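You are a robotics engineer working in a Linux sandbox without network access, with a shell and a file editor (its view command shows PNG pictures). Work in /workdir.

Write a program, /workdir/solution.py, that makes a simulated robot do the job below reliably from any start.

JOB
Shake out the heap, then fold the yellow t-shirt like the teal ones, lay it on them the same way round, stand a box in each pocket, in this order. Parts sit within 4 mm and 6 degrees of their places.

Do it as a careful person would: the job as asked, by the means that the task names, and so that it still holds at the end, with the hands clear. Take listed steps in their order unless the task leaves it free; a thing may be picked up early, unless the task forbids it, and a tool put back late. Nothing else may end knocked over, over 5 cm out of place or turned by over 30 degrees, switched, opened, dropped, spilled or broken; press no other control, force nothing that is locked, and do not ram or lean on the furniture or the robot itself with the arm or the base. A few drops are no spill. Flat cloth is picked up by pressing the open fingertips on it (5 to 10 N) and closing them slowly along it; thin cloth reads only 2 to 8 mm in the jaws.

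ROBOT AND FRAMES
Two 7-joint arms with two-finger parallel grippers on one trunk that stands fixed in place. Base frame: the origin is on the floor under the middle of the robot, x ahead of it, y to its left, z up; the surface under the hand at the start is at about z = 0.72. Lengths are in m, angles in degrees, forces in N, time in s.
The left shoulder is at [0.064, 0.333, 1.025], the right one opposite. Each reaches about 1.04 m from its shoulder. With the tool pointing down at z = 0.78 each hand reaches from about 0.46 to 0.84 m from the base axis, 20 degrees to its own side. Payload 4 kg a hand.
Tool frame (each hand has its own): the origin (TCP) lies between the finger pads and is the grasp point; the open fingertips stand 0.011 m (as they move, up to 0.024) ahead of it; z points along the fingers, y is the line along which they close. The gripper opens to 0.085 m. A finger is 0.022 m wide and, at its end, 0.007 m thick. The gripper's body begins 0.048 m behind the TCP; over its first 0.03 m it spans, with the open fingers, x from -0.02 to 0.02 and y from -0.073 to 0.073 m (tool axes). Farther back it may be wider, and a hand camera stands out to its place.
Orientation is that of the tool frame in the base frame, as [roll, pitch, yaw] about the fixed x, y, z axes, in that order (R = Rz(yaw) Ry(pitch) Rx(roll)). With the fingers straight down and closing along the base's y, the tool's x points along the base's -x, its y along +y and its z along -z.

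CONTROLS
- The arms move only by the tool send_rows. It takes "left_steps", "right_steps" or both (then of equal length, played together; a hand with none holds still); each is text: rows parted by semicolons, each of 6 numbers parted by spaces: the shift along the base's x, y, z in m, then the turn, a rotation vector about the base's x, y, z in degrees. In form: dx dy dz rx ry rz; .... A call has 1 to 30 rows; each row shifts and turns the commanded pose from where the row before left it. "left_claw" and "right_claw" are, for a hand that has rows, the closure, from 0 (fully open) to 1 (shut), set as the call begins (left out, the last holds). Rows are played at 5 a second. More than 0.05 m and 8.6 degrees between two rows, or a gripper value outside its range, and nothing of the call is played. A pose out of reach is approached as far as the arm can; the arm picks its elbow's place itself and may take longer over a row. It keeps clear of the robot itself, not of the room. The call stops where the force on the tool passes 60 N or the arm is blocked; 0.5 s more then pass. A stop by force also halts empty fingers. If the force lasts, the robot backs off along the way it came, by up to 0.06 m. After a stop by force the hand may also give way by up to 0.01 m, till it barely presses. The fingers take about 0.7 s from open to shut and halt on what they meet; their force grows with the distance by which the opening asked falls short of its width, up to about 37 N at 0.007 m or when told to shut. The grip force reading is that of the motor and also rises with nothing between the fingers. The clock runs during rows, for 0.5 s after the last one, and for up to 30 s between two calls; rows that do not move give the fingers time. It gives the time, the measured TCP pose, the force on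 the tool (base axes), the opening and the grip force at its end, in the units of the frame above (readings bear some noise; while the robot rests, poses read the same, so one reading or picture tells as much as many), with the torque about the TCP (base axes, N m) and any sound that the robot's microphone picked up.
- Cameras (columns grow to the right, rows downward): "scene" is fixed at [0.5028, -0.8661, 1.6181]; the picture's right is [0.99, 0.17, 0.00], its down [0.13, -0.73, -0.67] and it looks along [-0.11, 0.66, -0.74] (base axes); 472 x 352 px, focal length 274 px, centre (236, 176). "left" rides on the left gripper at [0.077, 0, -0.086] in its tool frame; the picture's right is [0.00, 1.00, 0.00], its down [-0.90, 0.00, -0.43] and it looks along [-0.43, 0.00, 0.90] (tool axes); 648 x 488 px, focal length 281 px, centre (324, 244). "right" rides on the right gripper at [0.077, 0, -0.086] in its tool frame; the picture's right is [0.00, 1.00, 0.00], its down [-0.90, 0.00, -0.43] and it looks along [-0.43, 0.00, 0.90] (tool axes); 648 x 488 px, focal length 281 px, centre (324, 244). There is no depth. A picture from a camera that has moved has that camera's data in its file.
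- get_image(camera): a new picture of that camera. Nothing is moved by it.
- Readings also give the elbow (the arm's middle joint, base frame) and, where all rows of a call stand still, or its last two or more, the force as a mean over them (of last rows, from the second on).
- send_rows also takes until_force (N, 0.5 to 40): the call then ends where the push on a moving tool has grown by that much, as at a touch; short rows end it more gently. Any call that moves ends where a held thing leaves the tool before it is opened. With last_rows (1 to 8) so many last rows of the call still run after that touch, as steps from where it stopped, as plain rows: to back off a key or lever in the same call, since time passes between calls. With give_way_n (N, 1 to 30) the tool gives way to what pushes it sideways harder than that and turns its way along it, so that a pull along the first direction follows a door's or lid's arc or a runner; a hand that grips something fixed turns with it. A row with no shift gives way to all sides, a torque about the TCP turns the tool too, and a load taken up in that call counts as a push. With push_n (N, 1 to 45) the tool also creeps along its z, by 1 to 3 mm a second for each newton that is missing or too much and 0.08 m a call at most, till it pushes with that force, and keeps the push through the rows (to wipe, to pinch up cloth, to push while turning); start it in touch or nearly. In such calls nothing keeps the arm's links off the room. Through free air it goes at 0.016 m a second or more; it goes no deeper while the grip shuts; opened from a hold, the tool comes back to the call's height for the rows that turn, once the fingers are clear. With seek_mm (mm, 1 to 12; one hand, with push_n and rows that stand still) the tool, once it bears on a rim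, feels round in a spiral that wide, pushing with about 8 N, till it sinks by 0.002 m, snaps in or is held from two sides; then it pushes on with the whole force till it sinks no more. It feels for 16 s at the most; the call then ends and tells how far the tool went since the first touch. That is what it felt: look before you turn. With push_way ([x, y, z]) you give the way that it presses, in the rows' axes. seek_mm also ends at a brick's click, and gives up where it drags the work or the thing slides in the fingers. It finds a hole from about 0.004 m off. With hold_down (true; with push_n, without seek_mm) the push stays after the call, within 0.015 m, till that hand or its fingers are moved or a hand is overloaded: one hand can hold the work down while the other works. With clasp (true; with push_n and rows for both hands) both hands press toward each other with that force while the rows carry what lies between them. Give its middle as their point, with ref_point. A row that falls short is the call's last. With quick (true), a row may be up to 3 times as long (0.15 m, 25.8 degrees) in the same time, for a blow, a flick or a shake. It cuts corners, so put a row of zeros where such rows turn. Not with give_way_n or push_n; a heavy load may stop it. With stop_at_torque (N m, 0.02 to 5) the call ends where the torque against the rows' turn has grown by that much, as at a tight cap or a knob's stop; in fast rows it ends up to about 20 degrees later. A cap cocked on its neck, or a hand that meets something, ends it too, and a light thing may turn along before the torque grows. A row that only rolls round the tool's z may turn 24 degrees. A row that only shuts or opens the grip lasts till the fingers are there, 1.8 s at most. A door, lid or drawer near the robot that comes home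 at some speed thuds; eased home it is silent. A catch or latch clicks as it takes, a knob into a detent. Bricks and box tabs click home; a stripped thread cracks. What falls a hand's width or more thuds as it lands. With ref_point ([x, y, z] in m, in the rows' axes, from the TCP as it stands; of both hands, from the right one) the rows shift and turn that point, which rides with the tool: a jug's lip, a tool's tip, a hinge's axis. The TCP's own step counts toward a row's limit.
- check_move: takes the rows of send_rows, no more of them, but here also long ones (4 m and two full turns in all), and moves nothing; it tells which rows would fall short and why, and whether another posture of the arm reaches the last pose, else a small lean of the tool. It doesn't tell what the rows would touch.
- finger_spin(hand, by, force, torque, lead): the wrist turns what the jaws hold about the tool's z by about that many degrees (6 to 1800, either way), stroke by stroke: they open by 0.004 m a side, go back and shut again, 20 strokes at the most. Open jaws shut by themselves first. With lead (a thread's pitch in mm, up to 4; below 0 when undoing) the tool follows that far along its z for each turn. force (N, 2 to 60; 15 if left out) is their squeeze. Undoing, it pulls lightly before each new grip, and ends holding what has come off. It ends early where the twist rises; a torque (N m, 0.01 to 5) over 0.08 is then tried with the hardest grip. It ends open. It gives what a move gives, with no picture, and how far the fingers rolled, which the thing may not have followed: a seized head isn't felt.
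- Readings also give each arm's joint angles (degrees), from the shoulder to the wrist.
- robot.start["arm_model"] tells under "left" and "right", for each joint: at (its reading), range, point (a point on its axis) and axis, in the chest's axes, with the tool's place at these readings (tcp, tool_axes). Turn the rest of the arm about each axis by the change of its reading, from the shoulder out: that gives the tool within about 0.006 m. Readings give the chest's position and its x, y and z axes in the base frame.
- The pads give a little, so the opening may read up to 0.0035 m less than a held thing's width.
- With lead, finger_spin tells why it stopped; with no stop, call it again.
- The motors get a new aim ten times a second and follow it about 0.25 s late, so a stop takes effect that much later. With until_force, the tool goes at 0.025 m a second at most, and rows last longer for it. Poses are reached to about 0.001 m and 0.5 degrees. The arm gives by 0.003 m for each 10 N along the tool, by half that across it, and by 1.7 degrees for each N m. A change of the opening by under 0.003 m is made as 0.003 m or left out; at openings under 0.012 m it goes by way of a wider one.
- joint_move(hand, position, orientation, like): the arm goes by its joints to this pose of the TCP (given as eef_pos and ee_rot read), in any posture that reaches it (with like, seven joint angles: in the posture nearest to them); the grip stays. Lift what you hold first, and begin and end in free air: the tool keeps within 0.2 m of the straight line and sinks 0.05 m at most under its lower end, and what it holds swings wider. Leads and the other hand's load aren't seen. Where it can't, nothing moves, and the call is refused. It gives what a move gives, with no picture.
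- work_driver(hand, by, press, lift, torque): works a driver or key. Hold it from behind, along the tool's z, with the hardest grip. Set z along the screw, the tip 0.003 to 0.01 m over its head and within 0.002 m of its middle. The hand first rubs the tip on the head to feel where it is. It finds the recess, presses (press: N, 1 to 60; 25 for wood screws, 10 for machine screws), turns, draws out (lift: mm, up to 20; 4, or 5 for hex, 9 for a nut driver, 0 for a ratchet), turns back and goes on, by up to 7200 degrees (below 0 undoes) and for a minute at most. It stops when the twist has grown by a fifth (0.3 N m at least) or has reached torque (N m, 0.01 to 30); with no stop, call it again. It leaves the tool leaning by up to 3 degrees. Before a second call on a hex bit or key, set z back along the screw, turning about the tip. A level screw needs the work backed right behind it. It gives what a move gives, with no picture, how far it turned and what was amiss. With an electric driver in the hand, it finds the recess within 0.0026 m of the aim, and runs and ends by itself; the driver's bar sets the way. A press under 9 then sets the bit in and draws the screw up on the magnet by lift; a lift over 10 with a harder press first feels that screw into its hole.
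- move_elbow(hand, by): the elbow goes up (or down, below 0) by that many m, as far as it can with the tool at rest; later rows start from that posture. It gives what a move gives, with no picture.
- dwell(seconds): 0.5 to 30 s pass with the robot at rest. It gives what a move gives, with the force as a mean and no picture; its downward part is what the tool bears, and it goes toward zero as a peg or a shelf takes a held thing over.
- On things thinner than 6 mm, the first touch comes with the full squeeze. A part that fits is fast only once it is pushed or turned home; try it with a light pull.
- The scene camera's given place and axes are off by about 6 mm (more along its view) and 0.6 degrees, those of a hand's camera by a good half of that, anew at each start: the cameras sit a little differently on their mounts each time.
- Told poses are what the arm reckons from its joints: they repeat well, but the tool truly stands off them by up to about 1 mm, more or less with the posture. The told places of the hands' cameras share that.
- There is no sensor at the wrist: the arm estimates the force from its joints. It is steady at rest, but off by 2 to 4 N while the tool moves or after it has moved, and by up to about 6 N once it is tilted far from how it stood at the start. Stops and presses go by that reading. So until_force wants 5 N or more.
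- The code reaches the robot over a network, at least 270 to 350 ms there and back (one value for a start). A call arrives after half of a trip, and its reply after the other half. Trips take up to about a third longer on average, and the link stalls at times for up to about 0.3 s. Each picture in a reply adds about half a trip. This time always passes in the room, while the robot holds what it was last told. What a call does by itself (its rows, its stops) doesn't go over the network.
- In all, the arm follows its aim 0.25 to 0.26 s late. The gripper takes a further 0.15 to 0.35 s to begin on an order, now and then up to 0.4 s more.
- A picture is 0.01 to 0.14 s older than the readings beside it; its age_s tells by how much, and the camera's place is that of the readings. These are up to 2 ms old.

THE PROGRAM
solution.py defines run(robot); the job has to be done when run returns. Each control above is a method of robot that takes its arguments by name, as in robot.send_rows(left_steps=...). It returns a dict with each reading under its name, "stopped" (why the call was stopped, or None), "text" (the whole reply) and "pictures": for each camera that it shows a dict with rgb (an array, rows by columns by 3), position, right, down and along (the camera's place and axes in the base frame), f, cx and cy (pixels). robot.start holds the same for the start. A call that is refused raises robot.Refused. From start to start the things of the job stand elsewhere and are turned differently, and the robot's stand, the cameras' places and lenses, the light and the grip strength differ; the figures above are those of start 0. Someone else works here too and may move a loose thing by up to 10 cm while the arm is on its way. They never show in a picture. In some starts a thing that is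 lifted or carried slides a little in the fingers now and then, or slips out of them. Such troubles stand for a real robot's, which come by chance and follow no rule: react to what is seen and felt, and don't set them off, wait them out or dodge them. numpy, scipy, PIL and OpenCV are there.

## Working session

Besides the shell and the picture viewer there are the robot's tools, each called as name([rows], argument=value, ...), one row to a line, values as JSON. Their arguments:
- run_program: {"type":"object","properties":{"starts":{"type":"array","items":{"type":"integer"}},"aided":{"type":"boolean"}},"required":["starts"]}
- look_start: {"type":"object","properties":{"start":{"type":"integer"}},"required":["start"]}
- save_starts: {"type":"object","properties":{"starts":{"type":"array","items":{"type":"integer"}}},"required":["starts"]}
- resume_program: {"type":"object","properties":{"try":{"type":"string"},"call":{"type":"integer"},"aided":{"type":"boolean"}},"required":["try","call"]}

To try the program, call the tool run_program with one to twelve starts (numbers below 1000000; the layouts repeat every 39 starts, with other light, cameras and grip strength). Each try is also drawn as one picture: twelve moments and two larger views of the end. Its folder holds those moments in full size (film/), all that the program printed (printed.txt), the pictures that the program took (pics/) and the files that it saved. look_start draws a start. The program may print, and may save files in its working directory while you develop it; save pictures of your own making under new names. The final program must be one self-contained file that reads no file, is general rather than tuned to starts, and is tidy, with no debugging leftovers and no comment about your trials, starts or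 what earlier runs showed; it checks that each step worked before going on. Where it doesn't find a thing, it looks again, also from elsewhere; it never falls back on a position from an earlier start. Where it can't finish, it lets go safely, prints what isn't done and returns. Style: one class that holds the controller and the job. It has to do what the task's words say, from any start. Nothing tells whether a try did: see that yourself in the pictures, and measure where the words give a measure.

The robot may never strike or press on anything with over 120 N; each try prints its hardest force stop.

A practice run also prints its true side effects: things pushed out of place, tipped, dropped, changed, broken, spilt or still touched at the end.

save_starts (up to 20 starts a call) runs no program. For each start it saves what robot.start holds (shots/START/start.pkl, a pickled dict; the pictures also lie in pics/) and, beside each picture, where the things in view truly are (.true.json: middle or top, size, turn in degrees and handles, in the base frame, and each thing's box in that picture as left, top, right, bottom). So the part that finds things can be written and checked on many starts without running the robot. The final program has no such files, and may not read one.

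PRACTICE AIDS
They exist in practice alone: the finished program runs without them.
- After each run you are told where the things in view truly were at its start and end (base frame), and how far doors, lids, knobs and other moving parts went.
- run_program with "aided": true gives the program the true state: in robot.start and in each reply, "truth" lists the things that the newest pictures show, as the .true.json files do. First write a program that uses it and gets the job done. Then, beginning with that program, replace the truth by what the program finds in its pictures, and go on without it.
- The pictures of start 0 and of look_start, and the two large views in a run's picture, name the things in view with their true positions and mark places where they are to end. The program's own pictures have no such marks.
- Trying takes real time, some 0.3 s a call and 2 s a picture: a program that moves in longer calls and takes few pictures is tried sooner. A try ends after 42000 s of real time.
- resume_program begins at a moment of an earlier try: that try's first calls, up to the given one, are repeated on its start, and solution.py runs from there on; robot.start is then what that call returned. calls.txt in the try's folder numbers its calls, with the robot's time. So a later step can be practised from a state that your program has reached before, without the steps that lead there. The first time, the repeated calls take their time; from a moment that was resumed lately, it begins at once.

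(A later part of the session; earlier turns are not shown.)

run_program(starts=[0,1,2,3,4,21,8,6,32,11,14,24], aided=true)

```text
start 0: the program ran to its end; ended at 453 s after 152 calls; force stops 0; side effects: none; picture: runs/026_start0/film.png
truly, at the start (base frame, m): yellow t-shirt middle [0.706, 0.474, 0.752], its own corners (two of the hem, then the upper outer ends) [[0.708, 0.395, 0.721], [0.702, 0.467, 0.721], [0.806, 0.521, 0.721], [0.627, 0.421, 0.721]], the middle of its top edge [0.731, 0.558, 0.725], 21% lying open; wafer cube box middle [0.305, -0.511, 0.757], turned -38.0 degrees; wafer cube box middle [0.399, -0.571, 0.757], turned -81.0 degrees; wafer cube box middle [0.379, -0.502, 0.757], turned 174.0 degrees; wafer cube box middle [0.522, -0.525, 0.757], turned -92.0 degrees; wafer cube box middle [0.606, -0.588, 0.755], turned 49.0 degrees; strawberry wafer multipack middle [0.801, -0.556, 0.977], turned 87.0 degrees; cubes board middle [0.45, -0.525, 0.723], turned -90.0 degrees; pandan wafer multipack middle [0.801, -0.559, 0.889], turned 87.0 degrees; folded teal t-shirt middle [0.517, -0.328, 0.755], turned -90.0 degrees; folded teal t-shirt middle [0.52, -0.332, 0.734], turned -90.0 degrees; strawberry wafer multipack middle [0.867, -0.558, 0.977], turned 87.0 degrees; strawberry wafer multipack middle [0.867, -0.565, 0.889], turned 87.0 degrees; prize tray middle [0.46, -0.33, 0.733], turned -90.0 degrees; pandan wafer multipack middle [0.788, -0.77, 0.889], turned 87.0 degrees; near empty carton flap middle [0.779, -0.235, 1.004], turned to 212.0 degrees (shut 0.0, open 190.0)
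truly, at the end (base frame, m): yellow t-shirt middle [0.706, 0.474, 0.752], its own corners (two of the hem, then the upper outer ends) [[0.708, 0.395, 0.721], [0.702, 0.467, 0.721], [0.806, 0.521, 0.721], [0.627, 0.421, 0.721]], the middle of its top edge [0.731, 0.558, 0.725], 21% lying open; wafer cube box middle [0.305, -0.511, 0.757], turned -38.0 degrees; wafer cube box middle [0.399, -0.571, 0.757], turned -81.0 degrees; wafer cube box middle [0.379, -0.502, 0.757], turned 174.0 degrees; wafer cube box middle [0.522, -0.525, 0.757], turned -92.0 degrees; wafer cube box middle [0.606, -0.588, 0.755], turned 49.0 degrees; folded teal t-shirt middle [0.517, -0.33, 0.755], turned -89.0 degrees; prize tray middle [0.46, -0.33, 0.733], turned -90.0 degrees; folded teal t-shirt middle [0.521, -0.332, 0.734], turned -90.0 degrees; near empty carton flap middle [0.779, -0.235, 1.004], turned to 212.0 degrees (shut 0.0, open 190.0); cubes board middle [0.45, -0.525, 0.723], turned -90.0 degrees
truly, parts that move: near empty carton flap turns from 0 (shut) to 190 (open) degrees: 212 at the start, 212 to 212 on the way, 212 at the end; barcode reader clear key slides from 0 (shut) to 2 (open) mm: -0 at the start, -0 to -0 on the way, -0 at the end; barcode reader power key slides from 0 (shut) to 2 (open) mm: -0 at the start, -0 to -0 on the way, -0 at the end; cardboard liner flap turns from 0 (shut) to 93 (open) degrees: 93 at the start, 93 to 93 on the way, 93 at the end

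start 1: the program ran to its end; ended at 430 s after 148 calls; force stops 0; side effects: none; picture: runs/026_start1/film.png
truly, at the start (base frame, m): yellow t-shirt middle [0.837, 0.527, 0.752], its own corners (two of the hem, then the upper outer ends) [[0.834, 0.447, 0.721], [0.833, 0.52, 0.721], [0.94, 0.567, 0.721], [0.755, 0.479, 0.721]], the middle of its top edge [0.868, 0.608, 0.725], 21% lying open; wafer cube box middle [0.395, -0.475, 0.757], turned 114.0 degrees; wafer cube box middle [0.49, -0.475, 0.757], turned -90.0 degrees; wafer cube box middle [0.555, -0.534, 0.756], turned 115.0 degrees; wafer cube box middle [0.641, -0.491, 0.757], turned 87.0 degrees; wafer cube box middle [0.688, -0.475, 0.757], turned -90.0 degrees; cubes board middle [0.55, -0.475, 0.723], turned -90.0 degrees; prize tray middle [0.56, -0.28, 0.733], turned -90.0 degrees; folded teal t-shirt middle [0.617, -0.278, 0.755], turned -90.0 degrees; folded teal t-shirt middle [0.62, -0.282, 0.734], turned -90.0 degrees
truly, at the end (base frame, m): yellow t-shirt middle [0.837, 0.527, 0.752], its own corners (two of the hem, then the upper outer ends) [[0.834, 0.447, 0.721], [0.833, 0.52, 0.721], [0.94, 0.567, 0.721], [0.755, 0.479, 0.721]], the middle of its top edge [0.868, 0.608, 0.725], 21% lying open; wafer cube box middle [0.395, -0.475, 0.757], turned 114.0 degrees; wafer cube box middle [0.49, -0.475, 0.757], turned -90.0 degrees; wafer cube box middle [0.555, -0.534, 0.756], turned 115.0 degrees; wafer cube box middle [0.641, -0.491, 0.757], turned 87.0 degrees; wafer cube box middle [0.688, -0.475, 0.757], turned -90.0 degrees; folded teal t-shirt middle [0.618, -0.279, 0.755], turned -89.0 degrees; prize tray middle [0.56, -0.28, 0.733], turned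 -90.0 degrees; folded teal t-shirt middle [0.621, -0.282, 0.734], turned -90.0 degrees; near empty carton flap middle [0.879, -0.184, 1.004], turned to 212.0 degrees (shut 0.0, open 190.0); cubes board middle [0.55, -0.475, 0.723], turned -90.0 degrees
truly, parts that move: near empty carton flap turns from 0 (shut) to 190 (open) degrees: 212 at the start, 212 to 212 on the way, 212 at the end; barcode reader clear key slides from 0 (shut) to 2 (open) mm: -0 at the start, -0 to -0 on the way, -0 at the end; barcode reader power key slides from 0 (shut) to 2 (open) mm: -0 at the start, -0 to -0 on the way, -0 at the end; cardboard liner flap turns from 0 (shut) to 93 (open) degrees: 93 at the start, 93 to 93 on the way, 93 at the end

start 2: the program ran to its end; ended at 456 s after 149 calls; force stops 0; side effects: none; picture: runs/026_start2/film.png
truly, at the start (base frame, m): yellow t-shirt middle [0.695, 0.763, 0.752], its own corners (two of the hem, then the upper outer ends) [[0.69, 0.684, 0.721], [0.691, 0.757, 0.721], [0.799, 0.801, 0.721], [0.612, 0.717, 0.721]], the middle of its top edge [0.728, 0.844, 0.725], 20% lying open; wafer cube box middle [0.316, -0.285, 0.757], turned 94.0 degrees; wafer cube box middle [0.409, -0.278, 0.757], turned -93.0 degrees; wafer cube box middle [0.475, -0.282, 0.757], turned -91.0 degrees; wafer cube box middle [0.541, -0.286, 0.757], turned -95.0 degrees; wafer cube box middle [0.607, -0.289, 0.757], turned -93.0 degrees; folded teal t-shirt middle [0.517, -0.078, 0.755], turned -90.0 degrees; folded teal t-shirt middle [0.52, -0.082, 0.734], turned -90.0 degrees; cubes board middle [0.469, -0.282, 0.723], turned -93.0 degrees; prize tray middle [0.46, -0.08, 0.733], turned -90.0 degrees; strawberry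 wafer multipack middle [0.801, -0.306, 0.977], turned 87.0 degrees; near empty carton flap middle [0.779, 0.016, 1.004], turned to 212.0 degrees (shut 0.0, open 190.0); pandan wafer multipack middle [0.801, -0.308, 0.889], turned 87.0 degrees; strawberry wafer multipack middle [0.867, -0.308, 0.977], turned 87.0 degrees; left full carton flap middle [0.534, -0.605, 1.122], turned to 243.0 degrees (shut 0.0, open 190.0); cardboard liner flap middle [0.942, -0.199, 0.94], turned to 93.0 degrees (shut 0.0, open 93.0)
truly, at the end (base frame, m): yellow t-shirt middle [0.695, 0.763, 0.752], its own corners (two of the hem, then the upper outer ends) [[0.69, 0.684, 0.721], [0.691, 0.757, 0.721], [0.799, 0.801, 0.721], [0.612, 0.717, 0.721]], the middle of its top edge [0.728, 0.844, 0.725], 20% lying open; wafer cube box middle [0.316, -0.285, 0.757], turned 94.0 degrees; wafer cube box middle [0.409, -0.278, 0.757], turned -93.0 degrees; wafer cube box middle [0.475, -0.282, 0.757], turned -91.0 degrees; wafer cube box middle [0.541, -0.286, 0.757], turned -95.0 degrees; wafer cube box middle [0.607, -0.289, 0.757], turned -93.0 degrees; folded teal t-shirt middle [0.516, -0.079, 0.755], turned -89.0 degrees; prize tray middle [0.46, -0.08, 0.733], turned -90.0 degrees; folded teal t-shirt middle [0.521, -0.082, 0.734], turned -89.0 degrees; near empty carton flap middle [0.779, 0.016, 1.004], turned to 212.0 degrees (shut 0.0, open 190.0); cubes board middle [0.469, -0.282, 0.723], turned -93.0 degrees; strawberry wafer multipack middle [0.801, -0.306, 0.977], turned 87.0 degrees
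truly, parts that move: near empty carton flap turns from 0 (shut) to 190 (open) degrees: 212 at the start, 212 to 212 on the way, 212 at the end; left full carton flap turns from 0 (shut) to 190 (open) degrees: 243 at the start, 243 to 243 on the way, 243 at the end; cardboard liner flap turns from 0 (shut) to 93 (open) degrees: 93 at the start, 93 to 93 on the way, 93 at the end; barcode reader clear key slides from 0 (shut) to 2 (open) mm: -0 at the start, -0 to -0 on the way, -0 at the end; barcode reader power key slides from 0 (shut) to 2 (open) mm: -0 at the start, -0 to -0 on the way, -0 at the end

start 3: the program ran to its end; ended at 437 s after 149 calls; force stops 0; side effects: none; picture: runs/026_start3/film.png
truly, at the start (base frame, m): yellow t-shirt middle [0.764, 0.536, 0.752], its own corners (two of the hem, then the upper outer ends) [[0.767, 0.457, 0.721], [0.76, 0.529, 0.721], [0.863, 0.584, 0.721], [0.686, 0.482, 0.721]], the middle of its top edge [0.788, 0.62, 0.725], 21% lying open; wafer cube box middle [0.338, -0.485, 0.757], turned 3.0 degrees; wafer cube box middle [0.446, -0.479, 0.757], turned -89.0 degrees; wafer cube box middle [0.509, -0.524, 0.757], turned 10.0 degrees; wafer cube box middle [0.619, -0.462, 0.757], turned 24.0 degrees; wafer cube box middle [0.653, -0.537, 0.755], turned -118.0 degrees; cubes board middle [0.506, -0.478, 0.723], turned -89.0 degrees; prize tray middle [0.51, -0.28, 0.733], turned -90.0 degrees; folded teal t-shirt middle [0.567, -0.278, 0.755], turned -90.0 degrees; folded teal t-shirt middle [0.57, -0.282, 0.734], turned -90.0 degrees; near empty carton flap middle [0.829, -0.184, 1.004], turned to 212.0 degrees (shut 0.0, open 190.0)
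truly, at the end (base frame, m): yellow t-shirt middle [0.764, 0.536, 0.752], its own corners (two of the hem, then the upper outer ends) [[0.767, 0.457, 0.721], [0.76, 0.529, 0.721], [0.863, 0.584, 0.721], [0.686, 0.482, 0.721]], the middle of its top edge [0.788, 0.62, 0.725], 21% lying open; wafer cube box middle [0.338, -0.485, 0.757], turned 3.0 degrees; wafer cube box middle [0.446, -0.479, 0.757], turned -89.0 degrees; wafer cube box middle [0.509, -0.524, 0.757], turned 10.0 degrees; wafer cube box middle [0.619, -0.462, 0.757], turned 24.0 degrees; wafer cube box middle [0.653, -0.537, 0.755], turned -118.0 degrees; folded teal t-shirt middle [0.569, -0.283, 0.755], turned -90.0 degrees; prize tray middle [0.51, -0.28, 0.733], turned -90.0 degrees; folded teal t-shirt middle [0.572, -0.283, 0.734], turned -90.0 degrees; near empty carton flap middle [0.829, -0.184, 1.004], turned to 212.0 degrees (shut 0.0, open 190.0); cubes board middle [0.506, -0.478, 0.723], turned -89.0 degrees
truly, parts that move: near empty carton flap turns from 0 (shut) to 190 (open) degrees: 212 at the start, 212 to 212 on the way, 212 at the end; barcode reader clear key slides from 0 (shut) to 2 (open) mm: -0 at the start, -0 to -0 on the way, -0 at the end; barcode reader power key slides from 0 (shut) to 2 (open) mm: -0 at the start, -0 to -0 on the way, -0 at the end; cardboard liner flap turns from 0 (shut) to 93 (open) degrees: 93 at the start, 93 to 93 on the way, 93 at the end

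start 4: the program ran to its end; ended at 430 s after 148 calls; force stops 0; side effects: none; picture: runs/026_start4/film.png
truly, at the start (base frame, m): yellow t-shirt middle [0.769, 0.583, 0.752], its own corners (two of the hem, then the upper outer ends) [[0.786, 0.506, 0.721], [0.767, 0.576, 0.721], [0.859, 0.647, 0.721], [0.702, 0.517, 0.721]], the middle of its top edge [0.779, 0.67, 0.725], 20% lying open; wafer cube box middle [0.328, -0.479, 0.757], turned 132.0 degrees; wafer cube box middle [0.41, -0.435, 0.757], turned -136.0 degrees; wafer cube box middle [0.503, -0.459, 0.757], turned -12.0 degrees; wafer cube box middle [0.547, -0.402, 0.757], turned -171.0 degrees; wafer cube box middle [0.637, -0.472, 0.757], turned -35.0 degrees; folded teal t-shirt middle [0.567, -0.228, 0.755], turned -90.0 degrees; cubes board middle [0.482, -0.431, 0.723], turned -89.0 degrees; folded teal t-shirt middle [0.57, -0.232, 0.734], turned -90.0 degrees; near empty carton flap middle [0.829, -0.135, 1.004], turned to 212.0 degrees (shut 0.0, open 190.0); prize tray middle [0.51, -0.23, 0.733], turned -90.0 degrees; pandan wafer multipack middle [0.851, -0.459, 0.889], turned 87.0 degrees; left full carton flap middle [0.584, -0.755, 1.122], turned to 243.0 degrees (shut 0.0, open 190.0); strawberry wafer multipack middle [0.917, -0.458, 0.977], turned 87.0 degrees
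truly, at the end (base frame, m): yellow t-shirt middle [0.769, 0.583, 0.752], its own corners (two of the hem, then the upper outer ends) [[0.786, 0.506, 0.721], [0.767, 0.576, 0.721], [0.859, 0.647, 0.721], [0.702, 0.517, 0.721]], the middle of its top edge [0.779, 0.67, 0.725], 20% lying open; wafer cube box middle [0.328, -0.479, 0.757], turned 132.0 degrees; wafer cube box middle [0.41, -0.435, 0.757], turned -136.0 degrees; wafer cube box middle [0.503, -0.459, 0.757], turned -12.0 degrees; wafer cube box middle [0.547, -0.402, 0.757], turned -171.0 degrees; wafer cube box middle [0.637, -0.472, 0.757], turned -35.0 degrees; folded teal t-shirt middle [0.567, -0.229, 0.755], turned -90.0 degrees; prize tray middle [0.51, -0.23, 0.733], turned -90.0 degrees; folded teal t-shirt middle [0.57, -0.232, 0.734], turned -90.0 degrees; near empty carton flap middle [0.829, -0.135, 1.004], turned to 212.0 degrees (shut 0.0, open 190.0); cubes board middle [0.482, -0.431, 0.723], turned -89.0 degrees
truly, parts that move: near empty carton flap turns from 0 (shut) to 190 (open) degrees: 212 at the start, 212 to 212 on the way, 212 at the end; left full carton flap turns from 0 (shut) to 190 (open) degrees: 243 at the start, 243 to 243 on the way, 243 at the end; barcode reader clear key slides from 0 (shut) to 2 (open) mm: -0 at the start, -0 to -0 on the way, -0 at the end; barcode reader power key slides from 0 (shut) to 2 (open) mm: -0 at the start, -0 to -0 on the way, -0 at the end; cardboard liner flap turns from 0 (shut) to 93 (open) degrees: 93 at the start, 93 to 93 on the way, 93 at the end

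start 21: the program ran to its end; ended at 448 s after 150 calls; force stops 0; side effects: none; picture: runs/026_start21/film.png
truly, at the start (base frame, m): yellow t-shirt middle [0.704, 0.183, 0.752], its own corners (two of the hem, then the upper outer ends) [[0.716, 0.104, 0.721], [0.701, 0.176, 0.721], [0.797, 0.242, 0.721], [0.632, 0.121, 0.721]], the middle of its top edge [0.718, 0.269, 0.725], 21% lying open; wafer cube box middle [0.324, -0.775, 0.757], turned -92.0 degrees; wafer cube box middle [0.307, -0.88, 0.737], turned -3.0 degrees; wafer cube box middle [0.456, -0.804, 0.757], turned -74.0 degrees; wafer cube box middle [0.522, -0.775, 0.757], turned -92.0 degrees; wafer cube box middle [0.381, -0.782, 0.757], turned -114.0 degrees; cubes board middle [0.45, -0.775, 0.723], turned -90.0 degrees; prize tray middle [0.46, -0.58, 0.733], turned -90.0 degrees; folded teal t-shirt middle [0.517, -0.578, 0.755], turned -90.0 degrees; folded teal t-shirt middle [0.52, -0.582, 0.734], turned -90.0 degrees
truly, at the end (base frame, m): yellow t-shirt middle [0.486, -0.008, 0.739], its own corners (two of the hem, then the upper outer ends) [[0.437, -0.009, 0.756], [0.486, 0.024, 0.744], [0.656, 0.072, 0.722], [0.482, -0.107, 0.721]], the middle of its top edge [0.566, 0.066, 0.727], 30% lying open; wafer cube box middle [0.324, -0.775, 0.757], turned -92.0 degrees; wafer cube box middle [0.307, -0.88, 0.737], turned -3.0 degrees; wafer cube box middle [0.456, -0.804, 0.757], turned -74.0 degrees; wafer cube box middle [0.522, -0.775, 0.757], turned -92.0 degrees; wafer cube box middle [0.381, -0.782, 0.757], turned -114.0 degrees; folded teal t-shirt middle [0.527, -0.587, 0.755], turned -88.0 degrees; prize tray middle [0.46, -0.58, 0.733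], turned -90.0 degrees; folded teal t-shirt middle [0.523, -0.584, 0.734], turned -90.0 degrees; near empty carton flap middle [0.779, -0.485, 1.004], turned to 212.0 degrees (shut 0.0, open 190.0); cubes board middle [0.45, -0.775, 0.723], turned -90.0 degrees
truly, parts that move: barcode reader power key slides from 0 (shut) to 2 (open) mm: -0 at the start, -0 to -0 on the way, -0 at the end; barcode reader clear key slides from 0 (shut) to 2 (open) mm: -0 at the start, -0 to -0 on the way, -0 at the end; near empty carton flap turns from 0 (shut) to 190 (open) degrees: 212 at the start, 212 to 212 on the way, 212 at the end; cardboard liner flap turns from 0 (shut) to 93 (open) degrees: 93 at the start, 93 to 93 on the way, 93 at the end

start 8: the program ran to its end; ended at 437 s after 149 calls; force stops 0; side effects: none; picture: runs/026_start8/film.png
truly, at the start (base frame, m): yellow t-shirt middle [0.707, 0.553, 0.752], its own corners (two of the hem, then the upper outer ends) [[0.698, 0.474, 0.721], [0.703, 0.547, 0.721], [0.813, 0.585, 0.721], [0.622, 0.512, 0.721]], the middle of its top edge [0.744, 0.632, 0.725], 21% lying open; wafer cube box middle [0.324, -0.475, 0.757], turned -92.0 degrees; wafer cube box middle [0.39, -0.475, 0.757], turned -90.0 degrees; wafer cube box middle [0.439, -0.497, 0.757], turned -99.0 degrees; wafer cube box middle [0.546, -0.457, 0.757], turned 30.0 degrees; wafer cube box middle [0.584, -0.537, 0.755], turned -59.0 degrees; cubes board middle [0.45, -0.475, 0.723], turned -90.0 degrees; folded teal t-shirt middle [0.517, -0.278, 0.755], turned -90.0 degrees; folded teal t-shirt middle [0.52, -0.282, 0.734], turned -90.0 degrees; prize tray middle [0.46, -0.28, 0.733], turned -90.0 degrees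; strawberry wafer multipack middle [0.801, -0.506, 0.977], turned 87.0 degrees; pandan wafer multipack middle [0.801, -0.509, 0.889], turned 87.0 degrees; left full carton flap middle [0.534, -0.805, 1.122], turned to 243.0 degrees (shut 0.0, open 190.0); near empty carton flap middle [0.779, -0.185, 1.004], turned to 212.0 degrees (shut 0.0, open 190.0); strawberry wafer multipack middle [0.867, -0.508, 0.977], turned 87.0 degrees; pandan wafer multipack middle [0.788, -0.72, 0.889], turned 87.0 degrees
truly, at the end (base frame, m): yellow t-shirt middle [0.707, 0.553, 0.752], its own corners (two of the hem, then the upper outer ends) [[0.698, 0.474, 0.721], [0.703, 0.547, 0.721], [0.813, 0.585, 0.721], [0.622, 0.512, 0.721]], the middle of its top edge [0.744, 0.632, 0.725], 21% lying open; wafer cube box middle [0.324, -0.475, 0.757], turned -92.0 degrees; wafer cube box middle [0.39, -0.475, 0.757], turned -90.0 degrees; wafer cube box middle [0.439, -0.497, 0.757], turned -99.0 degrees; wafer cube box middle [0.546, -0.457, 0.757], turned 30.0 degrees; wafer cube box middle [0.584, -0.537, 0.755], turned -59.0 degrees; folded teal t-shirt middle [0.517, -0.28, 0.755], turned -87.0 degrees; prize tray middle [0.46, -0.28, 0.733], turned -90.0 degrees; folded teal t-shirt middle [0.52, -0.282, 0.734], turned -91.0 degrees; near empty carton flap middle [0.779, -0.185, 1.004], turned to 212.0 degrees (shut 0.0, open 190.0); cubes board middle [0.45, -0.475, 0.723], turned -90.0 degrees
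truly, parts that move: left full carton flap turns from 0 (shut) to 190 (open) degrees: 243 at the start, 243 to 243 on the way, 243 at the end; near empty carton flap turns from 0 (shut) to 190 (open) degrees: 212 at the start, 212 to 212 on the way, 212 at the end; barcode reader clear key slides from 0 (shut) to 2 (open) mm: -0 at the start, -0 to -0 on the way, -0 at the end; barcode reader power key slides from 0 (shut) to 2 (open) mm: -0 at the start, -0 to -0 on the way, -0 at the end; cardboard liner flap turns from 0 (shut) to 93 (open) degrees: 93 at the start, 93 to 93 on the way, 93 at the end

start 6: the program ran to its end; ended at 490 s after 158 calls; force stops 0; side effects: none; picture: runs/026_start6/film.png
truly, at the start (base frame, m): yellow t-shirt middle [0.674, 0.443, 0.752], its own corners (two of the hem, then the upper outer ends) [[0.704, 0.369, 0.721], [0.673, 0.435, 0.721], [0.752, 0.521, 0.721], [0.619, 0.366, 0.721]], the middle of its top edge [0.67, 0.53, 0.725], 21% lying open; wafer cube box middle [0.258, -0.601, 0.757], turned 153.0 degrees; wafer cube box middle [0.339, -0.578, 0.757], turned 79.0 degrees; wafer cube box middle [0.408, -0.596, 0.757], turned -90.0 degrees; wafer cube box middle [0.478, -0.634, 0.757], turned -107.0 degrees; wafer cube box middle [0.54, -0.601, 0.757], turned -92.0 degrees; strawberry wafer multipack middle [0.751, -0.606, 0.977], turned 87.0 degrees; pandan wafer multipack middle [0.751, -0.609, 0.889], turned 87.0 degrees; cubes board middle [0.402, -0.596, 0.723], turned -92.0 degrees; folded teal t-shirt middle [0.467, -0.378, 0.755], turned -90.0 degrees; strawberry wafer multipack middle [0.817, -0.608, 0.977], turned 87.0 degrees; folded teal t-shirt middle [0.47, -0.382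, 0.734], turned -90.0 degrees; near empty carton flap middle [0.729, -0.285, 1.004], turned to 212.0 degrees (shut 0.0, open 190.0); pandan wafer multipack middle [0.738, -0.82, 0.889], turned 87.0 degrees; prize tray middle [0.41, -0.38, 0.733], turned -90.0 degrees; strawberry wafer multipack middle [0.883, -0.614, 0.977], turned 87.0 degrees
truly, at the end (base frame, m): yellow t-shirt middle [0.674, 0.443, 0.752], its own corners (two of the hem, then the upper outer ends) [[0.704, 0.369, 0.721], [0.673, 0.435, 0.721], [0.752, 0.521, 0.721], [0.619, 0.366, 0.721]], the middle of its top edge [0.67, 0.53, 0.725], 21% lying open; wafer cube box middle [0.258, -0.601, 0.757], turned 153.0 degrees; wafer cube box middle [0.339, -0.578, 0.757], turned 79.0 degrees; wafer cube box middle [0.408, -0.596, 0.757], turned -90.0 degrees; wafer cube box middle [0.478, -0.634, 0.757], turned -107.0 degrees; wafer cube box middle [0.54, -0.601, 0.757], turned -92.0 degrees; folded teal t-shirt middle [0.468, -0.384, 0.755], turned -90.0 degrees; prize tray middle [0.41, -0.38, 0.733], turned -90.0 degrees; folded teal t-shirt middle [0.47, -0.382, 0.734], turned -90.0 degrees; near empty carton flap middle [0.729, -0.285, 1.004], turned to 212.0 degrees (shut 0.0, open 190.0); cubes board middle [0.402, -0.596, 0.723], turned -92.0 degrees
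truly, parts that move: near empty carton flap turns from 0 (shut) to 190 (open) degrees: 212 at the start, 212 to 212 on the way, 212 at the end; barcode reader clear key slides from 0 (shut) to 2 (open) mm: -0 at the start, -0 to -0 on the way, -0 at the end; barcode reader power key slides from 0 (shut) to 2 (open) mm: -0 at the start, -0 to -0 on the way, -0 at the end

start 32: the program ran to its end; ended at 430 s after 149 calls; force stops 0; side effects: none; picture: runs/026_start32/film.png
truly, at the start (base frame, m): yellow t-shirt middle [0.791, 0.664, 0.752], its own corners (two of the hem, then the upper outer ends) [[0.791, 0.585, 0.721], [0.787, 0.658, 0.721], [0.892, 0.708, 0.721], [0.711, 0.614, 0.721]], the middle of its top edge [0.819, 0.747, 0.725], 21% lying open; wafer cube box middle [0.47, -0.366, 0.757], turned 96.0 degrees; wafer cube box middle [0.479, -0.43, 0.757], turned -4.0 degrees; wafer cube box middle [0.546, -0.383, 0.757], turned -87.0 degrees; wafer cube box middle [0.619, -0.405, 0.757], turned -178.0 degrees; wafer cube box middle [0.718, -0.364, 0.756], turned -148.0 degrees; prize tray middle [0.56, -0.18, 0.733], turned -90.0 degrees; cubes board middle [0.54, -0.383, 0.723], turned -89.0 degrees; folded teal t-shirt middle [0.617, -0.178, 0.755], turned -90.0 degrees; folded teal t-shirt middle [0.62, -0.182, 0.734], turned -90.0 degrees; left full carton flap middle [0.634, -0.705, 1.122], turned to 243.0 degrees (shut 0.0, open 190.0)
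truly, at the end (base frame, m): yellow t-shirt middle [0.791, 0.664, 0.752], its own corners (two of the hem, then the upper outer ends) [[0.791, 0.585, 0.721], [0.787, 0.658, 0.721], [0.892, 0.708, 0.721], [0.711, 0.614, 0.721]], the middle of its top edge [0.819, 0.747, 0.725], 21% lying open; wafer cube box middle [0.47, -0.366, 0.757], turned 96.0 degrees; wafer cube box middle [0.479, -0.43, 0.757], turned -4.0 degrees; wafer cube box middle [0.546, -0.383, 0.757], turned -87.0 degrees; wafer cube box middle [0.619, -0.405, 0.757], turned -178.0 degrees; wafer cube box middle [0.718, -0.364, 0.756], turned -148.0 degrees; folded teal t-shirt middle [0.615, -0.181, 0.755], turned -86.0 degrees; prize tray middle [0.56, -0.18, 0.733], turned -90.0 degrees; folded teal t-shirt middle [0.621, -0.182, 0.734], turned -88.0 degrees; near empty carton flap middle [0.879, -0.085, 1.004], turned to 212.0 degrees (shut 0.0, open 190.0); cubes board middle [0.54, -0.383, 0.723], turned -89.0 degrees
truly, parts that move: left full carton flap turns from 0 (shut) to 190 (open) degrees: 243 at the start, 243 to 243 on the way, 243 at the end; near empty carton flap turns from 0 (shut) to 190 (open) degrees: 212 at the start, 212 to 212 on the way, 212 at the end; barcode reader clear key slides from 0 (shut) to 2 (open) mm: -0 at the start, -0 to -0 on the way, -0 at the end; barcode reader power key slides from 0 (shut) to 2 (open) mm: -0 at the start, -0 to -0 on the way, -0 at the end; cardboard liner flap turns from 0 (shut) to 93 (open) degrees: 93 at the start, 93 to 93 on the way, 93 at the end

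start 11: the program ran to its end; ended at 428 s after 150 calls; force stops 0; side effects: none; picture: runs/026_start11/film.png
truly, at the start (base frame, m): yellow t-shirt middle [0.854, 0.601, 0.752], its own corners (two of the hem, then the upper outer ends) [[0.856, 0.522, 0.721], [0.85, 0.594, 0.721], [0.954, 0.648, 0.721], [0.775, 0.548, 0.721]], the middle of its top edge [0.879, 0.685, 0.725], 21% lying open; wafer cube box middle [0.45, -0.428, 0.757], turned -94.0 degrees; wafer cube box middle [0.527, -0.402, 0.757], turned -114.0 degrees; wafer cube box middle [0.529, -0.476, 0.757], turned 155.0 degrees; wafer cube box middle [0.648, -0.435, 0.757], turned -94.0 degrees; wafer cube box middle [0.741, -0.414, 0.757], turned -111.0 degrees; prize tray middle [0.61, -0.23, 0.733], turned -90.0 degrees; folded teal t-shirt middle [0.667, -0.229, 0.755], turned -90.0 degrees; cubes board middle [0.576, -0.433, 0.723], turned -92.0 degrees; folded teal t-shirt middle [0.67, -0.232, 0.734], turned -90.0 degrees; near empty carton flap middle [0.929, -0.135, 1.004], turned to 212.0 degrees (shut 0.0, open 190.0)
truly, at the end (base frame, m): yellow t-shirt middle [0.854, 0.601, 0.752], its own corners (two of the hem, then the upper outer ends) [[0.856, 0.522, 0.721], [0.85, 0.594, 0.721], [0.954, 0.648, 0.721], [0.775, 0.548, 0.721]], the middle of its top edge [0.879, 0.685, 0.725], 21% lying open; wafer cube box middle [0.45, -0.428, 0.757], turned -94.0 degrees; wafer cube box middle [0.527, -0.402, 0.757], turned -114.0 degrees; wafer cube box middle [0.529, -0.476, 0.757], turned 155.0 degrees; wafer cube box middle [0.648, -0.435, 0.757], turned -94.0 degrees; wafer cube box middle [0.741, -0.414, 0.757], turned -111.0 degrees; folded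 teal t-shirt middle [0.667, -0.229, 0.755], turned -89.0 degrees; prize tray middle [0.61, -0.23, 0.733], turned -90.0 degrees; folded teal t-shirt middle [0.671, -0.232, 0.734], turned -90.0 degrees; near empty carton flap middle [0.929, -0.135, 1.004], turned to 212.0 degrees (shut 0.0, open 190.0); cubes board middle [0.576, -0.433, 0.723], turned -92.0 degrees
truly, parts that move: near empty carton flap turns from 0 (shut) to 190 (open) degrees: 212 at the start, 212 to 212 on the way, 212 at the end; barcode reader clear key slides from 0 (shut) to 2 (open) mm: -0 at the start, -0 to -0 on the way, -0 at the end; barcode reader power key slides from 0 (shut) to 2 (open) mm: -0 at the start, -0 to -0 on the way, -0 at the end; cardboard liner flap turns from 0 (shut) to 93 (open) degrees: 93 at the start, 93 to 93 on the way, 93 at the end

start 14: the program ran to its end; ended at 424 s after 149 calls; force stops 0; side effects: none; picture: runs/026_start14/film.png
truly, at the start (base frame, m): yellow t-shirt middle [0.763, 0.504, 0.752], its own corners (two of the hem, then the upper outer ends) [[0.784, 0.427, 0.721], [0.762, 0.496, 0.721], [0.849, 0.573, 0.721], [0.7, 0.434, 0.721]], the middle of its top edge [0.768, 0.591, 0.725], 21% lying open; wafer cube box middle [0.346, -0.555, 0.757], turned 138.0 degrees; wafer cube box middle [0.418, -0.533, 0.757], turned -78.0 degrees; wafer cube box middle [0.554, -0.573, 0.757], turned -93.0 degrees; wafer cube box middle [0.576, -0.494, 0.757], turned 90.0 degrees; wafer cube box middle [0.638, -0.525, 0.757], turned -90.0 degrees; cubes board middle [0.5, -0.525, 0.723], turned -90.0 degrees; folded teal t-shirt middle [0.567, -0.328, 0.755], turned -90.0 degrees; prize tray middle [0.51,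 -0.33, 0.733], turned -90.0 degrees; folded teal t-shirt middle [0.57, -0.332, 0.734], turned -90.0 degrees
truly, at the end (base frame, m): yellow t-shirt middle [0.763, 0.504, 0.752], its own corners (two of the hem, then the upper outer ends) [[0.784, 0.427, 0.721], [0.762, 0.496, 0.721], [0.849, 0.573, 0.721], [0.7, 0.434, 0.721]], the middle of its top edge [0.768, 0.591, 0.725], 21% lying open; wafer cube box middle [0.346, -0.555, 0.757], turned 138.0 degrees; wafer cube box middle [0.418, -0.533, 0.757], turned -78.0 degrees; wafer cube box middle [0.554, -0.573, 0.757], turned -93.0 degrees; wafer cube box middle [0.576, -0.494, 0.757], turned 90.0 degrees; wafer cube box middle [0.638, -0.525, 0.757], turned -90.0 degrees; folded teal t-shirt middle [0.568, -0.328, 0.755], turned -91.0 degrees; prize tray middle [0.51, -0.33, 0.733], turned -90.0 degrees; folded teal t-shirt middle [0.571, -0.332, 0.734], turned -91.0 degrees; near empty carton flap middle [0.829, -0.235, 1.004], turned to 212.0 degrees (shut 0.0, open 190.0); cubes board middle [0.5, -0.525, 0.723], turned -90.0 degrees
truly, parts that move: near empty carton flap turns from 0 (shut) to 190 (open) degrees: 212 at the start, 212 to 212 on the way, 212 at the end; barcode reader clear key slides from 0 (shut) to 2 (open) mm: -0 at the start, -0 to -0 on the way, -0 at the end; barcode reader power key slides from 0 (shut) to 2 (open) mm: -0 at the start, -0 to -0 on the way, -0 at the end

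start 24: the program ran to its end; ended at 417 s after 149 calls; force stops 0; side effects: none; picture: runs/026_start24/film.png
truly, at the start (base frame, m): yellow t-shirt middle [0.799, 0.408, 0.752], its own corners (two of the hem, then the upper outer ends) [[0.806, 0.328, 0.721], [0.796, 0.401, 0.721], [0.896, 0.46, 0.721], [0.723, 0.35, 0.721]], the middle of its top edge [0.819, 0.493, 0.725], 21% lying open; wafer cube box middle [0.413, -0.679, 0.737], turned 178.0 degrees; wafer cube box middle [0.544, -0.675, 0.737], turned 177.0 degrees; wafer cube box middle [0.556, -0.563, 0.757], turned -133.0 degrees; wafer cube box middle [0.622, -0.575, 0.757], turned -92.0 degrees; wafer cube box middle [0.694, -0.611, 0.757], turned -60.0 degrees; prize tray middle [0.56, -0.38, 0.733], turned -90.0 degrees; folded teal t-shirt middle [0.617, -0.378, 0.755], turned -90.0 degrees; cubes board middle [0.55, -0.575, 0.723], turned -90.0 degrees; folded teal t-shirt middle [0.62, -0.382, 0.734], turned -90.0 degrees
truly, at the end (base frame, m): yellow t-shirt middle [0.799, 0.408, 0.752], its own corners (two of the hem, then the upper outer ends) [[0.806, 0.328, 0.721], [0.796, 0.401, 0.721], [0.896, 0.46, 0.721], [0.723, 0.35, 0.721]], the middle of its top edge [0.819, 0.493, 0.725], 21% lying open; wafer cube box middle [0.413, -0.679, 0.737], turned 178.0 degrees; wafer cube box middle [0.544, -0.675, 0.737], turned 177.0 degrees; wafer cube box middle [0.556, -0.563, 0.757], turned -133.0 degrees; wafer cube box middle [0.622, -0.575, 0.757], turned -92.0 degrees; wafer cube box middle [0.694, -0.611, 0.757], turned -60.0 degrees; folded teal t-shirt middle [0.621, -0.382, 0.755], turned -91.0 degrees; prize tray middle [0.56, -0.38, 0.733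], turned -90.0 degrees; folded teal t-shirt middle [0.623, -0.383, 0.734], turned -90.0 degrees; near empty carton flap middle [0.879, -0.284, 1.004], turned to 212.0 degrees (shut 0.0, open 190.0); cubes board middle [0.55, -0.575, 0.723], turned -90.0 degrees
truly, parts that move: barcode reader clear key slides from 0 (shut) to 2 (open) mm: -0 at the start, -0 to -0 on the way, -0 at the end; near empty carton flap turns from 0 (shut) to 190 (open) degrees: 212 at the start, 212 to 212 on the way, 212 at the end; barcode reader power key slides from 0 (shut) to 2 (open) mm: -0 at the start, -0 to -0 on the way, -0 at the end; cardboard liner flap turns from 0 (shut) to 93 (open) degrees: 93 at the start, 93 to 93 on the way, 93 at the end; left full carton flap turns from 0 (shut) to 190 (open) degrees: 243 at the start, 243 to 243 on the way, 243 at the end
```

```bash
cd /workdir/runs; for s in 0 1 2 3 4 21 8 6 32 11 14 24; do echo "=== $s"; grep -E "real|!!|FAILED|reset|calib|^--" 026_start$s/log.txt | awk '/^--/{t=$0; next} {if(t!=""){print t; t=""}; print}' | cut -c1-230; done
```

```text
=== 0
real 1798844687.156429
#12 t=31 calib [  0.2963  -0.3307   0.7445 -89.8026] [ 0.0008 -0.0005 -0.0008  0.001   0.0039 -0.0046 -0.001 ] 0.92
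reset left [-24.  30. -62.  84.  22.  71.  53.]
-- side1
  #44 !! ['right hand out of reach, approached as far as the arm can']  [45, 77, 32, 33, 8, 94, -30] [1, 33, -43, 124, -22, 8, -14]
reset right [  1.  33. -43. 124. -22.   8. -14.]
-- side-1
reset left [-30. -12. -61.  90.   1.  77. -32.]
-- drag pile
reset right [ -6.  16.  66.  92. -30.  77.  76.]
  #86 !! [] stopped in row 1 (left hand): the held thing left the tool; the commanded pose is now the  [53, 67, -17, 42, 16, 72, -20] [-64, 10, -10, 91, -12, 70, 58]
-- drag sleeve
reset left [-33. -13. -62.  90.  -0.  77. -30.]
-- far side1
reset right [ -88.   18. -108.  105.   24.   66.  -25.]
-- far side-1
reset left [-45. -20. -63.  90. -11.  78. -19.]
-- far half
real 1798845006.6116397
=== 1
real 1798844683.7334864
#12 t=31 calib [  0.3964  -0.2808   0.7436 -90.0314] [-0.0014  0.0027  0.0001 -0.0057 -0.0011  0.0034 -0.0003] 0.92
-- side1
reset right [-40.  21. -67.  90.  28.  68. -30.]
-- spin
reset left [ -64.    4. -100.   87.   17.   76.  -36.]
-- drag pile
  #85 !! [] stopped in row 2 (left hand): the held thing left the tool; the commanded pose is now the  [46, 68, -10, 38, 10, 72, -8] [-24, 15, 21, 86, -17, 69, 49]
-- far side-1
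reset left [-43.  -2. -72.  87.   9.  74. -29.]
-- far half
real 1798844974.6220062
=== 2
real 1798844671.1695337
#12 t=34 calib [ 2.97200e-01 -8.01000e-02  7.45500e-01 -9.03237e+01] [-0.0012  0.003  -0.0083 -0.0045 -0.002   0.0016 -0.0005] 0.89
-- spin
reset left [-133.  -65.  -88.  116.  -66.   81.  -23.]
reset left [-122.   22. -145.   99.   21.   78.  -24.]
-- drag near
reset left [-113.   24. -142.   99.   25.   80.  -29.]
-- far side1
  #128 !! ['right hand out of reach, approached as far as the arm can']  [32, 69, 21, 52, 22, 79, -29] [20, 91, -94, 83, 102, 53, -140]
reset right [  20.   91.  -94.   83.  102.   53. -140.]
-- far half
real 1798844993.4009395
=== 3
real 1798844687.2691662
#12 t=31 calib [  0.3469  -0.2793   0.7448 -89.8873] [-0.0002 -0.0044  0.0031  0.0019  0.0039  0.0001  0.0005] 0.94
-- side-1
reset left [ -94.   11. -139.   93.   23.   79.  -46.]
-- far side1
  #120 !! ['left hand out of reach, approached as far as the arm can']  [-175, -61, -149, 64, -30, 62, 26] [67, 72, -3, 36, 15, 68, -73]
  #123 !! ['left hand out of reach, approached as far as the arm can']  [-154, -61, -136, 61, -21, 68, 7] [42, 60, -29, 70, 21, 37, -69]
  #126 !! ['right hand out of reach, approached as far as the arm can']  [-153, -58, -137, 56, -18, 76, 4] [37, 50, -31, 79, 19, 40, -68]
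reset right [ 37.  50. -31.  79.  19.  40. -68.]
reset left [ -94.   11. -139.   93.   22.   79.  -45.]
-- far half
reset right [ 74.  41. 117. 102. -48.  86.  44.]
real 1798844982.7936347
=== 4
real 1798844687.0090053
#12 t=31 calib [  0.3475  -0.2299   0.7446 -89.5712] [-0.001   0.0004 -0.0019 -0.0052  0.0066 -0.0001  0.0014] 0.90
-- side-1
reset left [-100.   12. -141.   95.   22.   78.  -42.]
-- drag pile
  #84 !! [] stopped in row 2 (left hand): the held thing left the tool; the commanded pose is now the  [32, 64, -44, 59, 42, 70, -27] [-12, 5, 29, 98, -14, 66, 46]
-- drag sleeve
reset left [-101.   12. -142.   94.   22.   78.  -42.]
-- far side1
  #127 !! [] stopped in row 1 (left hand): the arm was blocked (arm near the other arm); the commanded  [35, 77, 16, 28, 22, 94, -30] [19, 60, -42, 100, 12, -1, -47]
reset right [ 19.  60. -42. 100.  12.  -1. -47.]
-- far half
real 1798844985.8625336
=== 21
real 1798844671.0487711
#12 t=31 calib [  0.2962  -0.5803   0.7452 -90.3138] [-0.0023 -0.0025 -0.0051  0.0028  0.0055  0.0019 -0.0053] 0.92
reset left [ 15.  46. -62.  60.  40.  82.  26.]
-- spin
reset left [57. 10. 62. 95. -9. 80. 12.]
-- far side1
reset right [-98.  36. -95.  92.  35.  75.   2.]
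reset right [-98.  36. -96.  93.  35.  75.   2.]
-- far half
real 1798845186.800013
=== 8
real 1798844671.0471373
#12 t=31 calib [  0.2978  -0.2815   0.745  -89.1026] [ 0.0017  0.0003 -0.0026  0.      0.0152 -0.0136  0.0004] 0.90
-- side-1
reset left [ -88.   12. -138.   94.   26.   81.  -50.]
-- far side1
  #123 !! ['left hand out of reach, approached as far as the arm can']  [-151, -60, -139, 61, -14, 68, 1] [43, 56, -25, 77, 13, 29, -63]
  #126 !! [] stopped in row 3 (left hand): the arm was blocked (arm near the other arm); the commanded  [-149, -58, -137, 56, -14, 76, 0] [34, 48, -33, 85, 20, 33, -68]
reset right [ 34.  48. -33.  85.  20.  33. -68.]
reset left [ -94.   12. -142.   94.   24.   80.  -48.]
-- far side-1
reset left [ -99.   11. -145.   94.   22.   79.  -46.]
-- far half
real 1798844975.753017
=== 6
real 1798844671.1897883
#12 t=31 calib [  0.2472  -0.3807   0.745  -89.8426] [-0.0013  0.0003 -0.0006  0.0042  0.0088 -0.0053 -0.0022] 0.91
reset left [-25.  36. -82.  90.  34.  74.  32.]
reset left [ 32.  10.  64.  81. -20.  76.  31.]
reset left [-34. -18. -69.  88.  -4.  80. -36.]
-- side-1
reset left [-28. -14. -68.  88.   1.  80. -42.]
-- drag pile
reset right [ 61. -29. 100.  89.  18.  74.  40.]
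  #88 !! [] stopped in row 2 (left hand): the held thing left the tool; the commanded pose is now the  [59, 71, -21, 32, 20, 79, -25] [-70, 12, -4, 88, -14, 73, 68]
-- drag sleeve
reset left [ -76.    4. -139.   89.   22.   83.  -63.]
-- drag near
reset left [ -81.    3. -142.   89.   21.   83.  -62.]
-- diag
reset left [ -65.    4. -129.   89.   23.   84.  -64.]
reset right [-107.   25. -123.  111.   27.   69.  -22.]
-- far side1
  #131 !! ['left hand out of reach, approached as far as the arm can']  [-136, -70, -146, 41, -2, 89, -26] [23, 52, -29, 120, 30, -15, -68]
reset right [ -94.   34. -124.  111.   37.   76.  -36.]
reset left [ -77.    4. -140.   89.   22.   83.  -63.]
reset left [ -87.    3. -148.   89.   21.   83.  -61.]
-- far side-1
reset left [-43. -26. -64.  89. -15.  82. -24.]
-- far half
real 1798845011.2584941
=== 32
real 1798844687.2265372
#12 t=31 calib [  0.3972  -0.182    0.7446 -89.1513] [-0.0017  0.0024  0.0004  0.0031  0.0063 -0.0111 -0.0029] 0.88
-- side1
  #43 !! ['right hand out of reach, approached as far as the arm can']  [32, 76, 17, 33, 25, 90, -28] [12, 56, -51, 97, 40, 16, -82]
reset right [ 12.  56. -51.  97.  40.  16. -82.]
-- half
reset left [ -76.   14. -116.   91.   27.   79.  -40.]
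-- drag sleeve
reset left [ -90.   10. -123.   91.   21.   76.  -33.]
-- far side1
  #128 !! ['right hand out of reach, approached as far as the arm can']  [31, 74, 9, 35, 30, 84, -31] [12, 61, -51, 91, 32, 17, -72]
reset right [ 12.  61. -51.  91.  32.  17. -72.]
-- far half
real 1798844986.114466
=== 11
real 1798844671.1653306
#12 t=31 calib [  0.4467  -0.23     0.744  -90.0745] [ 0.0016 -0.0019  0.0027  0.0015 -0.0011 -0.0015 -0.0011] 0.91
-- side1
  #37 !! ['left hand out of reach, approached as far as the arm can']  [-5, 65, -2, 36, 2, 78, 4] [74, 76, 3, 34, 36, 63, -88]
  #39 !! ['right hand out of reach, approached as far as the arm can']  [-5, 64, -2, 35, 2, 80, 4] [74, 76, 3, 34, 36, 63, -88]
  #43 !! ['right hand out of reach, approached as far as the arm can']  [30, 74, 11, 35, 30, 80, -30] [5, 44, -45, 96, 16, 26, -48]
reset right [  5.  44. -45.  96.  16.  26. -48.]
-- half
reset left [-36.   6. -66.  84.  17.  75. -31.]
-- drag pile
  #84 !! [] stopped in row 1 (left hand): the held thing left the tool; the commanded pose is now the  [35, 73, -37, 34, 36, 79, -10] [-23, 15, 11, 85, -13, 67, 37]
-- drag near
reset left [-38.   7. -69.  84.  18.  75. -32.]
-- far side1
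  #128 !! ['right hand out of reach, approached as far as the arm can']  [29, 74, -2, 34, 43, 77, -35] [6, 47, -42, 91, 12, 28, -43]
reset right [  6.  47. -42.  91.  12.  28. -43.]
-- far half
reset left [-45.  12. -83.  84.  26.  78. -38.]
real 1798844973.6516466
=== 14
real 1798844671.1940017
#12 t=30 calib [  0.3471  -0.3291   0.7438 -90.2253] [-0.0002  0.0013 -0.001  -0.0055 -0.0057  0.0038 -0.0011] 0.91
-- side-1
reset left [-54. -19. -69.  88. -12.  78. -17.]
-- drag pile
  #84 !! [] stopped in row 2 (left hand): the held thing left the tool; the commanded pose is now the  [51, 70, -16, 35, 16, 74, -15] [-28, 15, 28, 86, -21, 72, 61]
-- drag sleeve
reset left [-30.  -6. -66.  88.   9.  77. -39.]
-- far side1
  #127 !! [] stopped in row 2 (left hand): the arm was blocked (arm near the other arm); the commanded  [42, 75, 9, 35, 33, 86, -40] [6, 58, -47, 110, -5, -2, -22]
reset right [  6.  58. -47. 110.  -5.  -2. -22.]
-- far side-1
reset left [-32.  -6. -68.  88.   8.  77. -38.]
-- far half
real 1798844973.9795856
=== 24
real 1798844687.111744
#12 t=31 calib [  0.3974  -0.3819   0.7443 -88.8441] [-0.0009  0.0009 -0.0012  0.0008  0.0161 -0.0094  0.0013] 0.93
-- far side1
  #125 !! ['right hand out of reach, approached as far as the arm can']  [38, 75, -12, 33, 55, 82, -47] [-12, 43, -48, 111, 4, 19, -26]
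reset right [-12.  43. -48. 111.   4.  19. -26.]
  #127 !! ['right hand out of reach, approached as far as the arm can']  [38, 75, -12, 33, 55, 82, -47] [-12, 43, -48, 111, 4, 19, -27]
  #128 !! ['right hand out of reach, approached as far as the arm can']  [36, 66, -15, 46, 55, 79, -52] [-15, 39, -48, 111, 3, 23, -26]
reset left [ 36.  66. -15.  46.  55.  79. -52.]
reset right [-15.  39. -48. 111.   3.  23. -26.]
-- far half
real 1798844981.4818974
```

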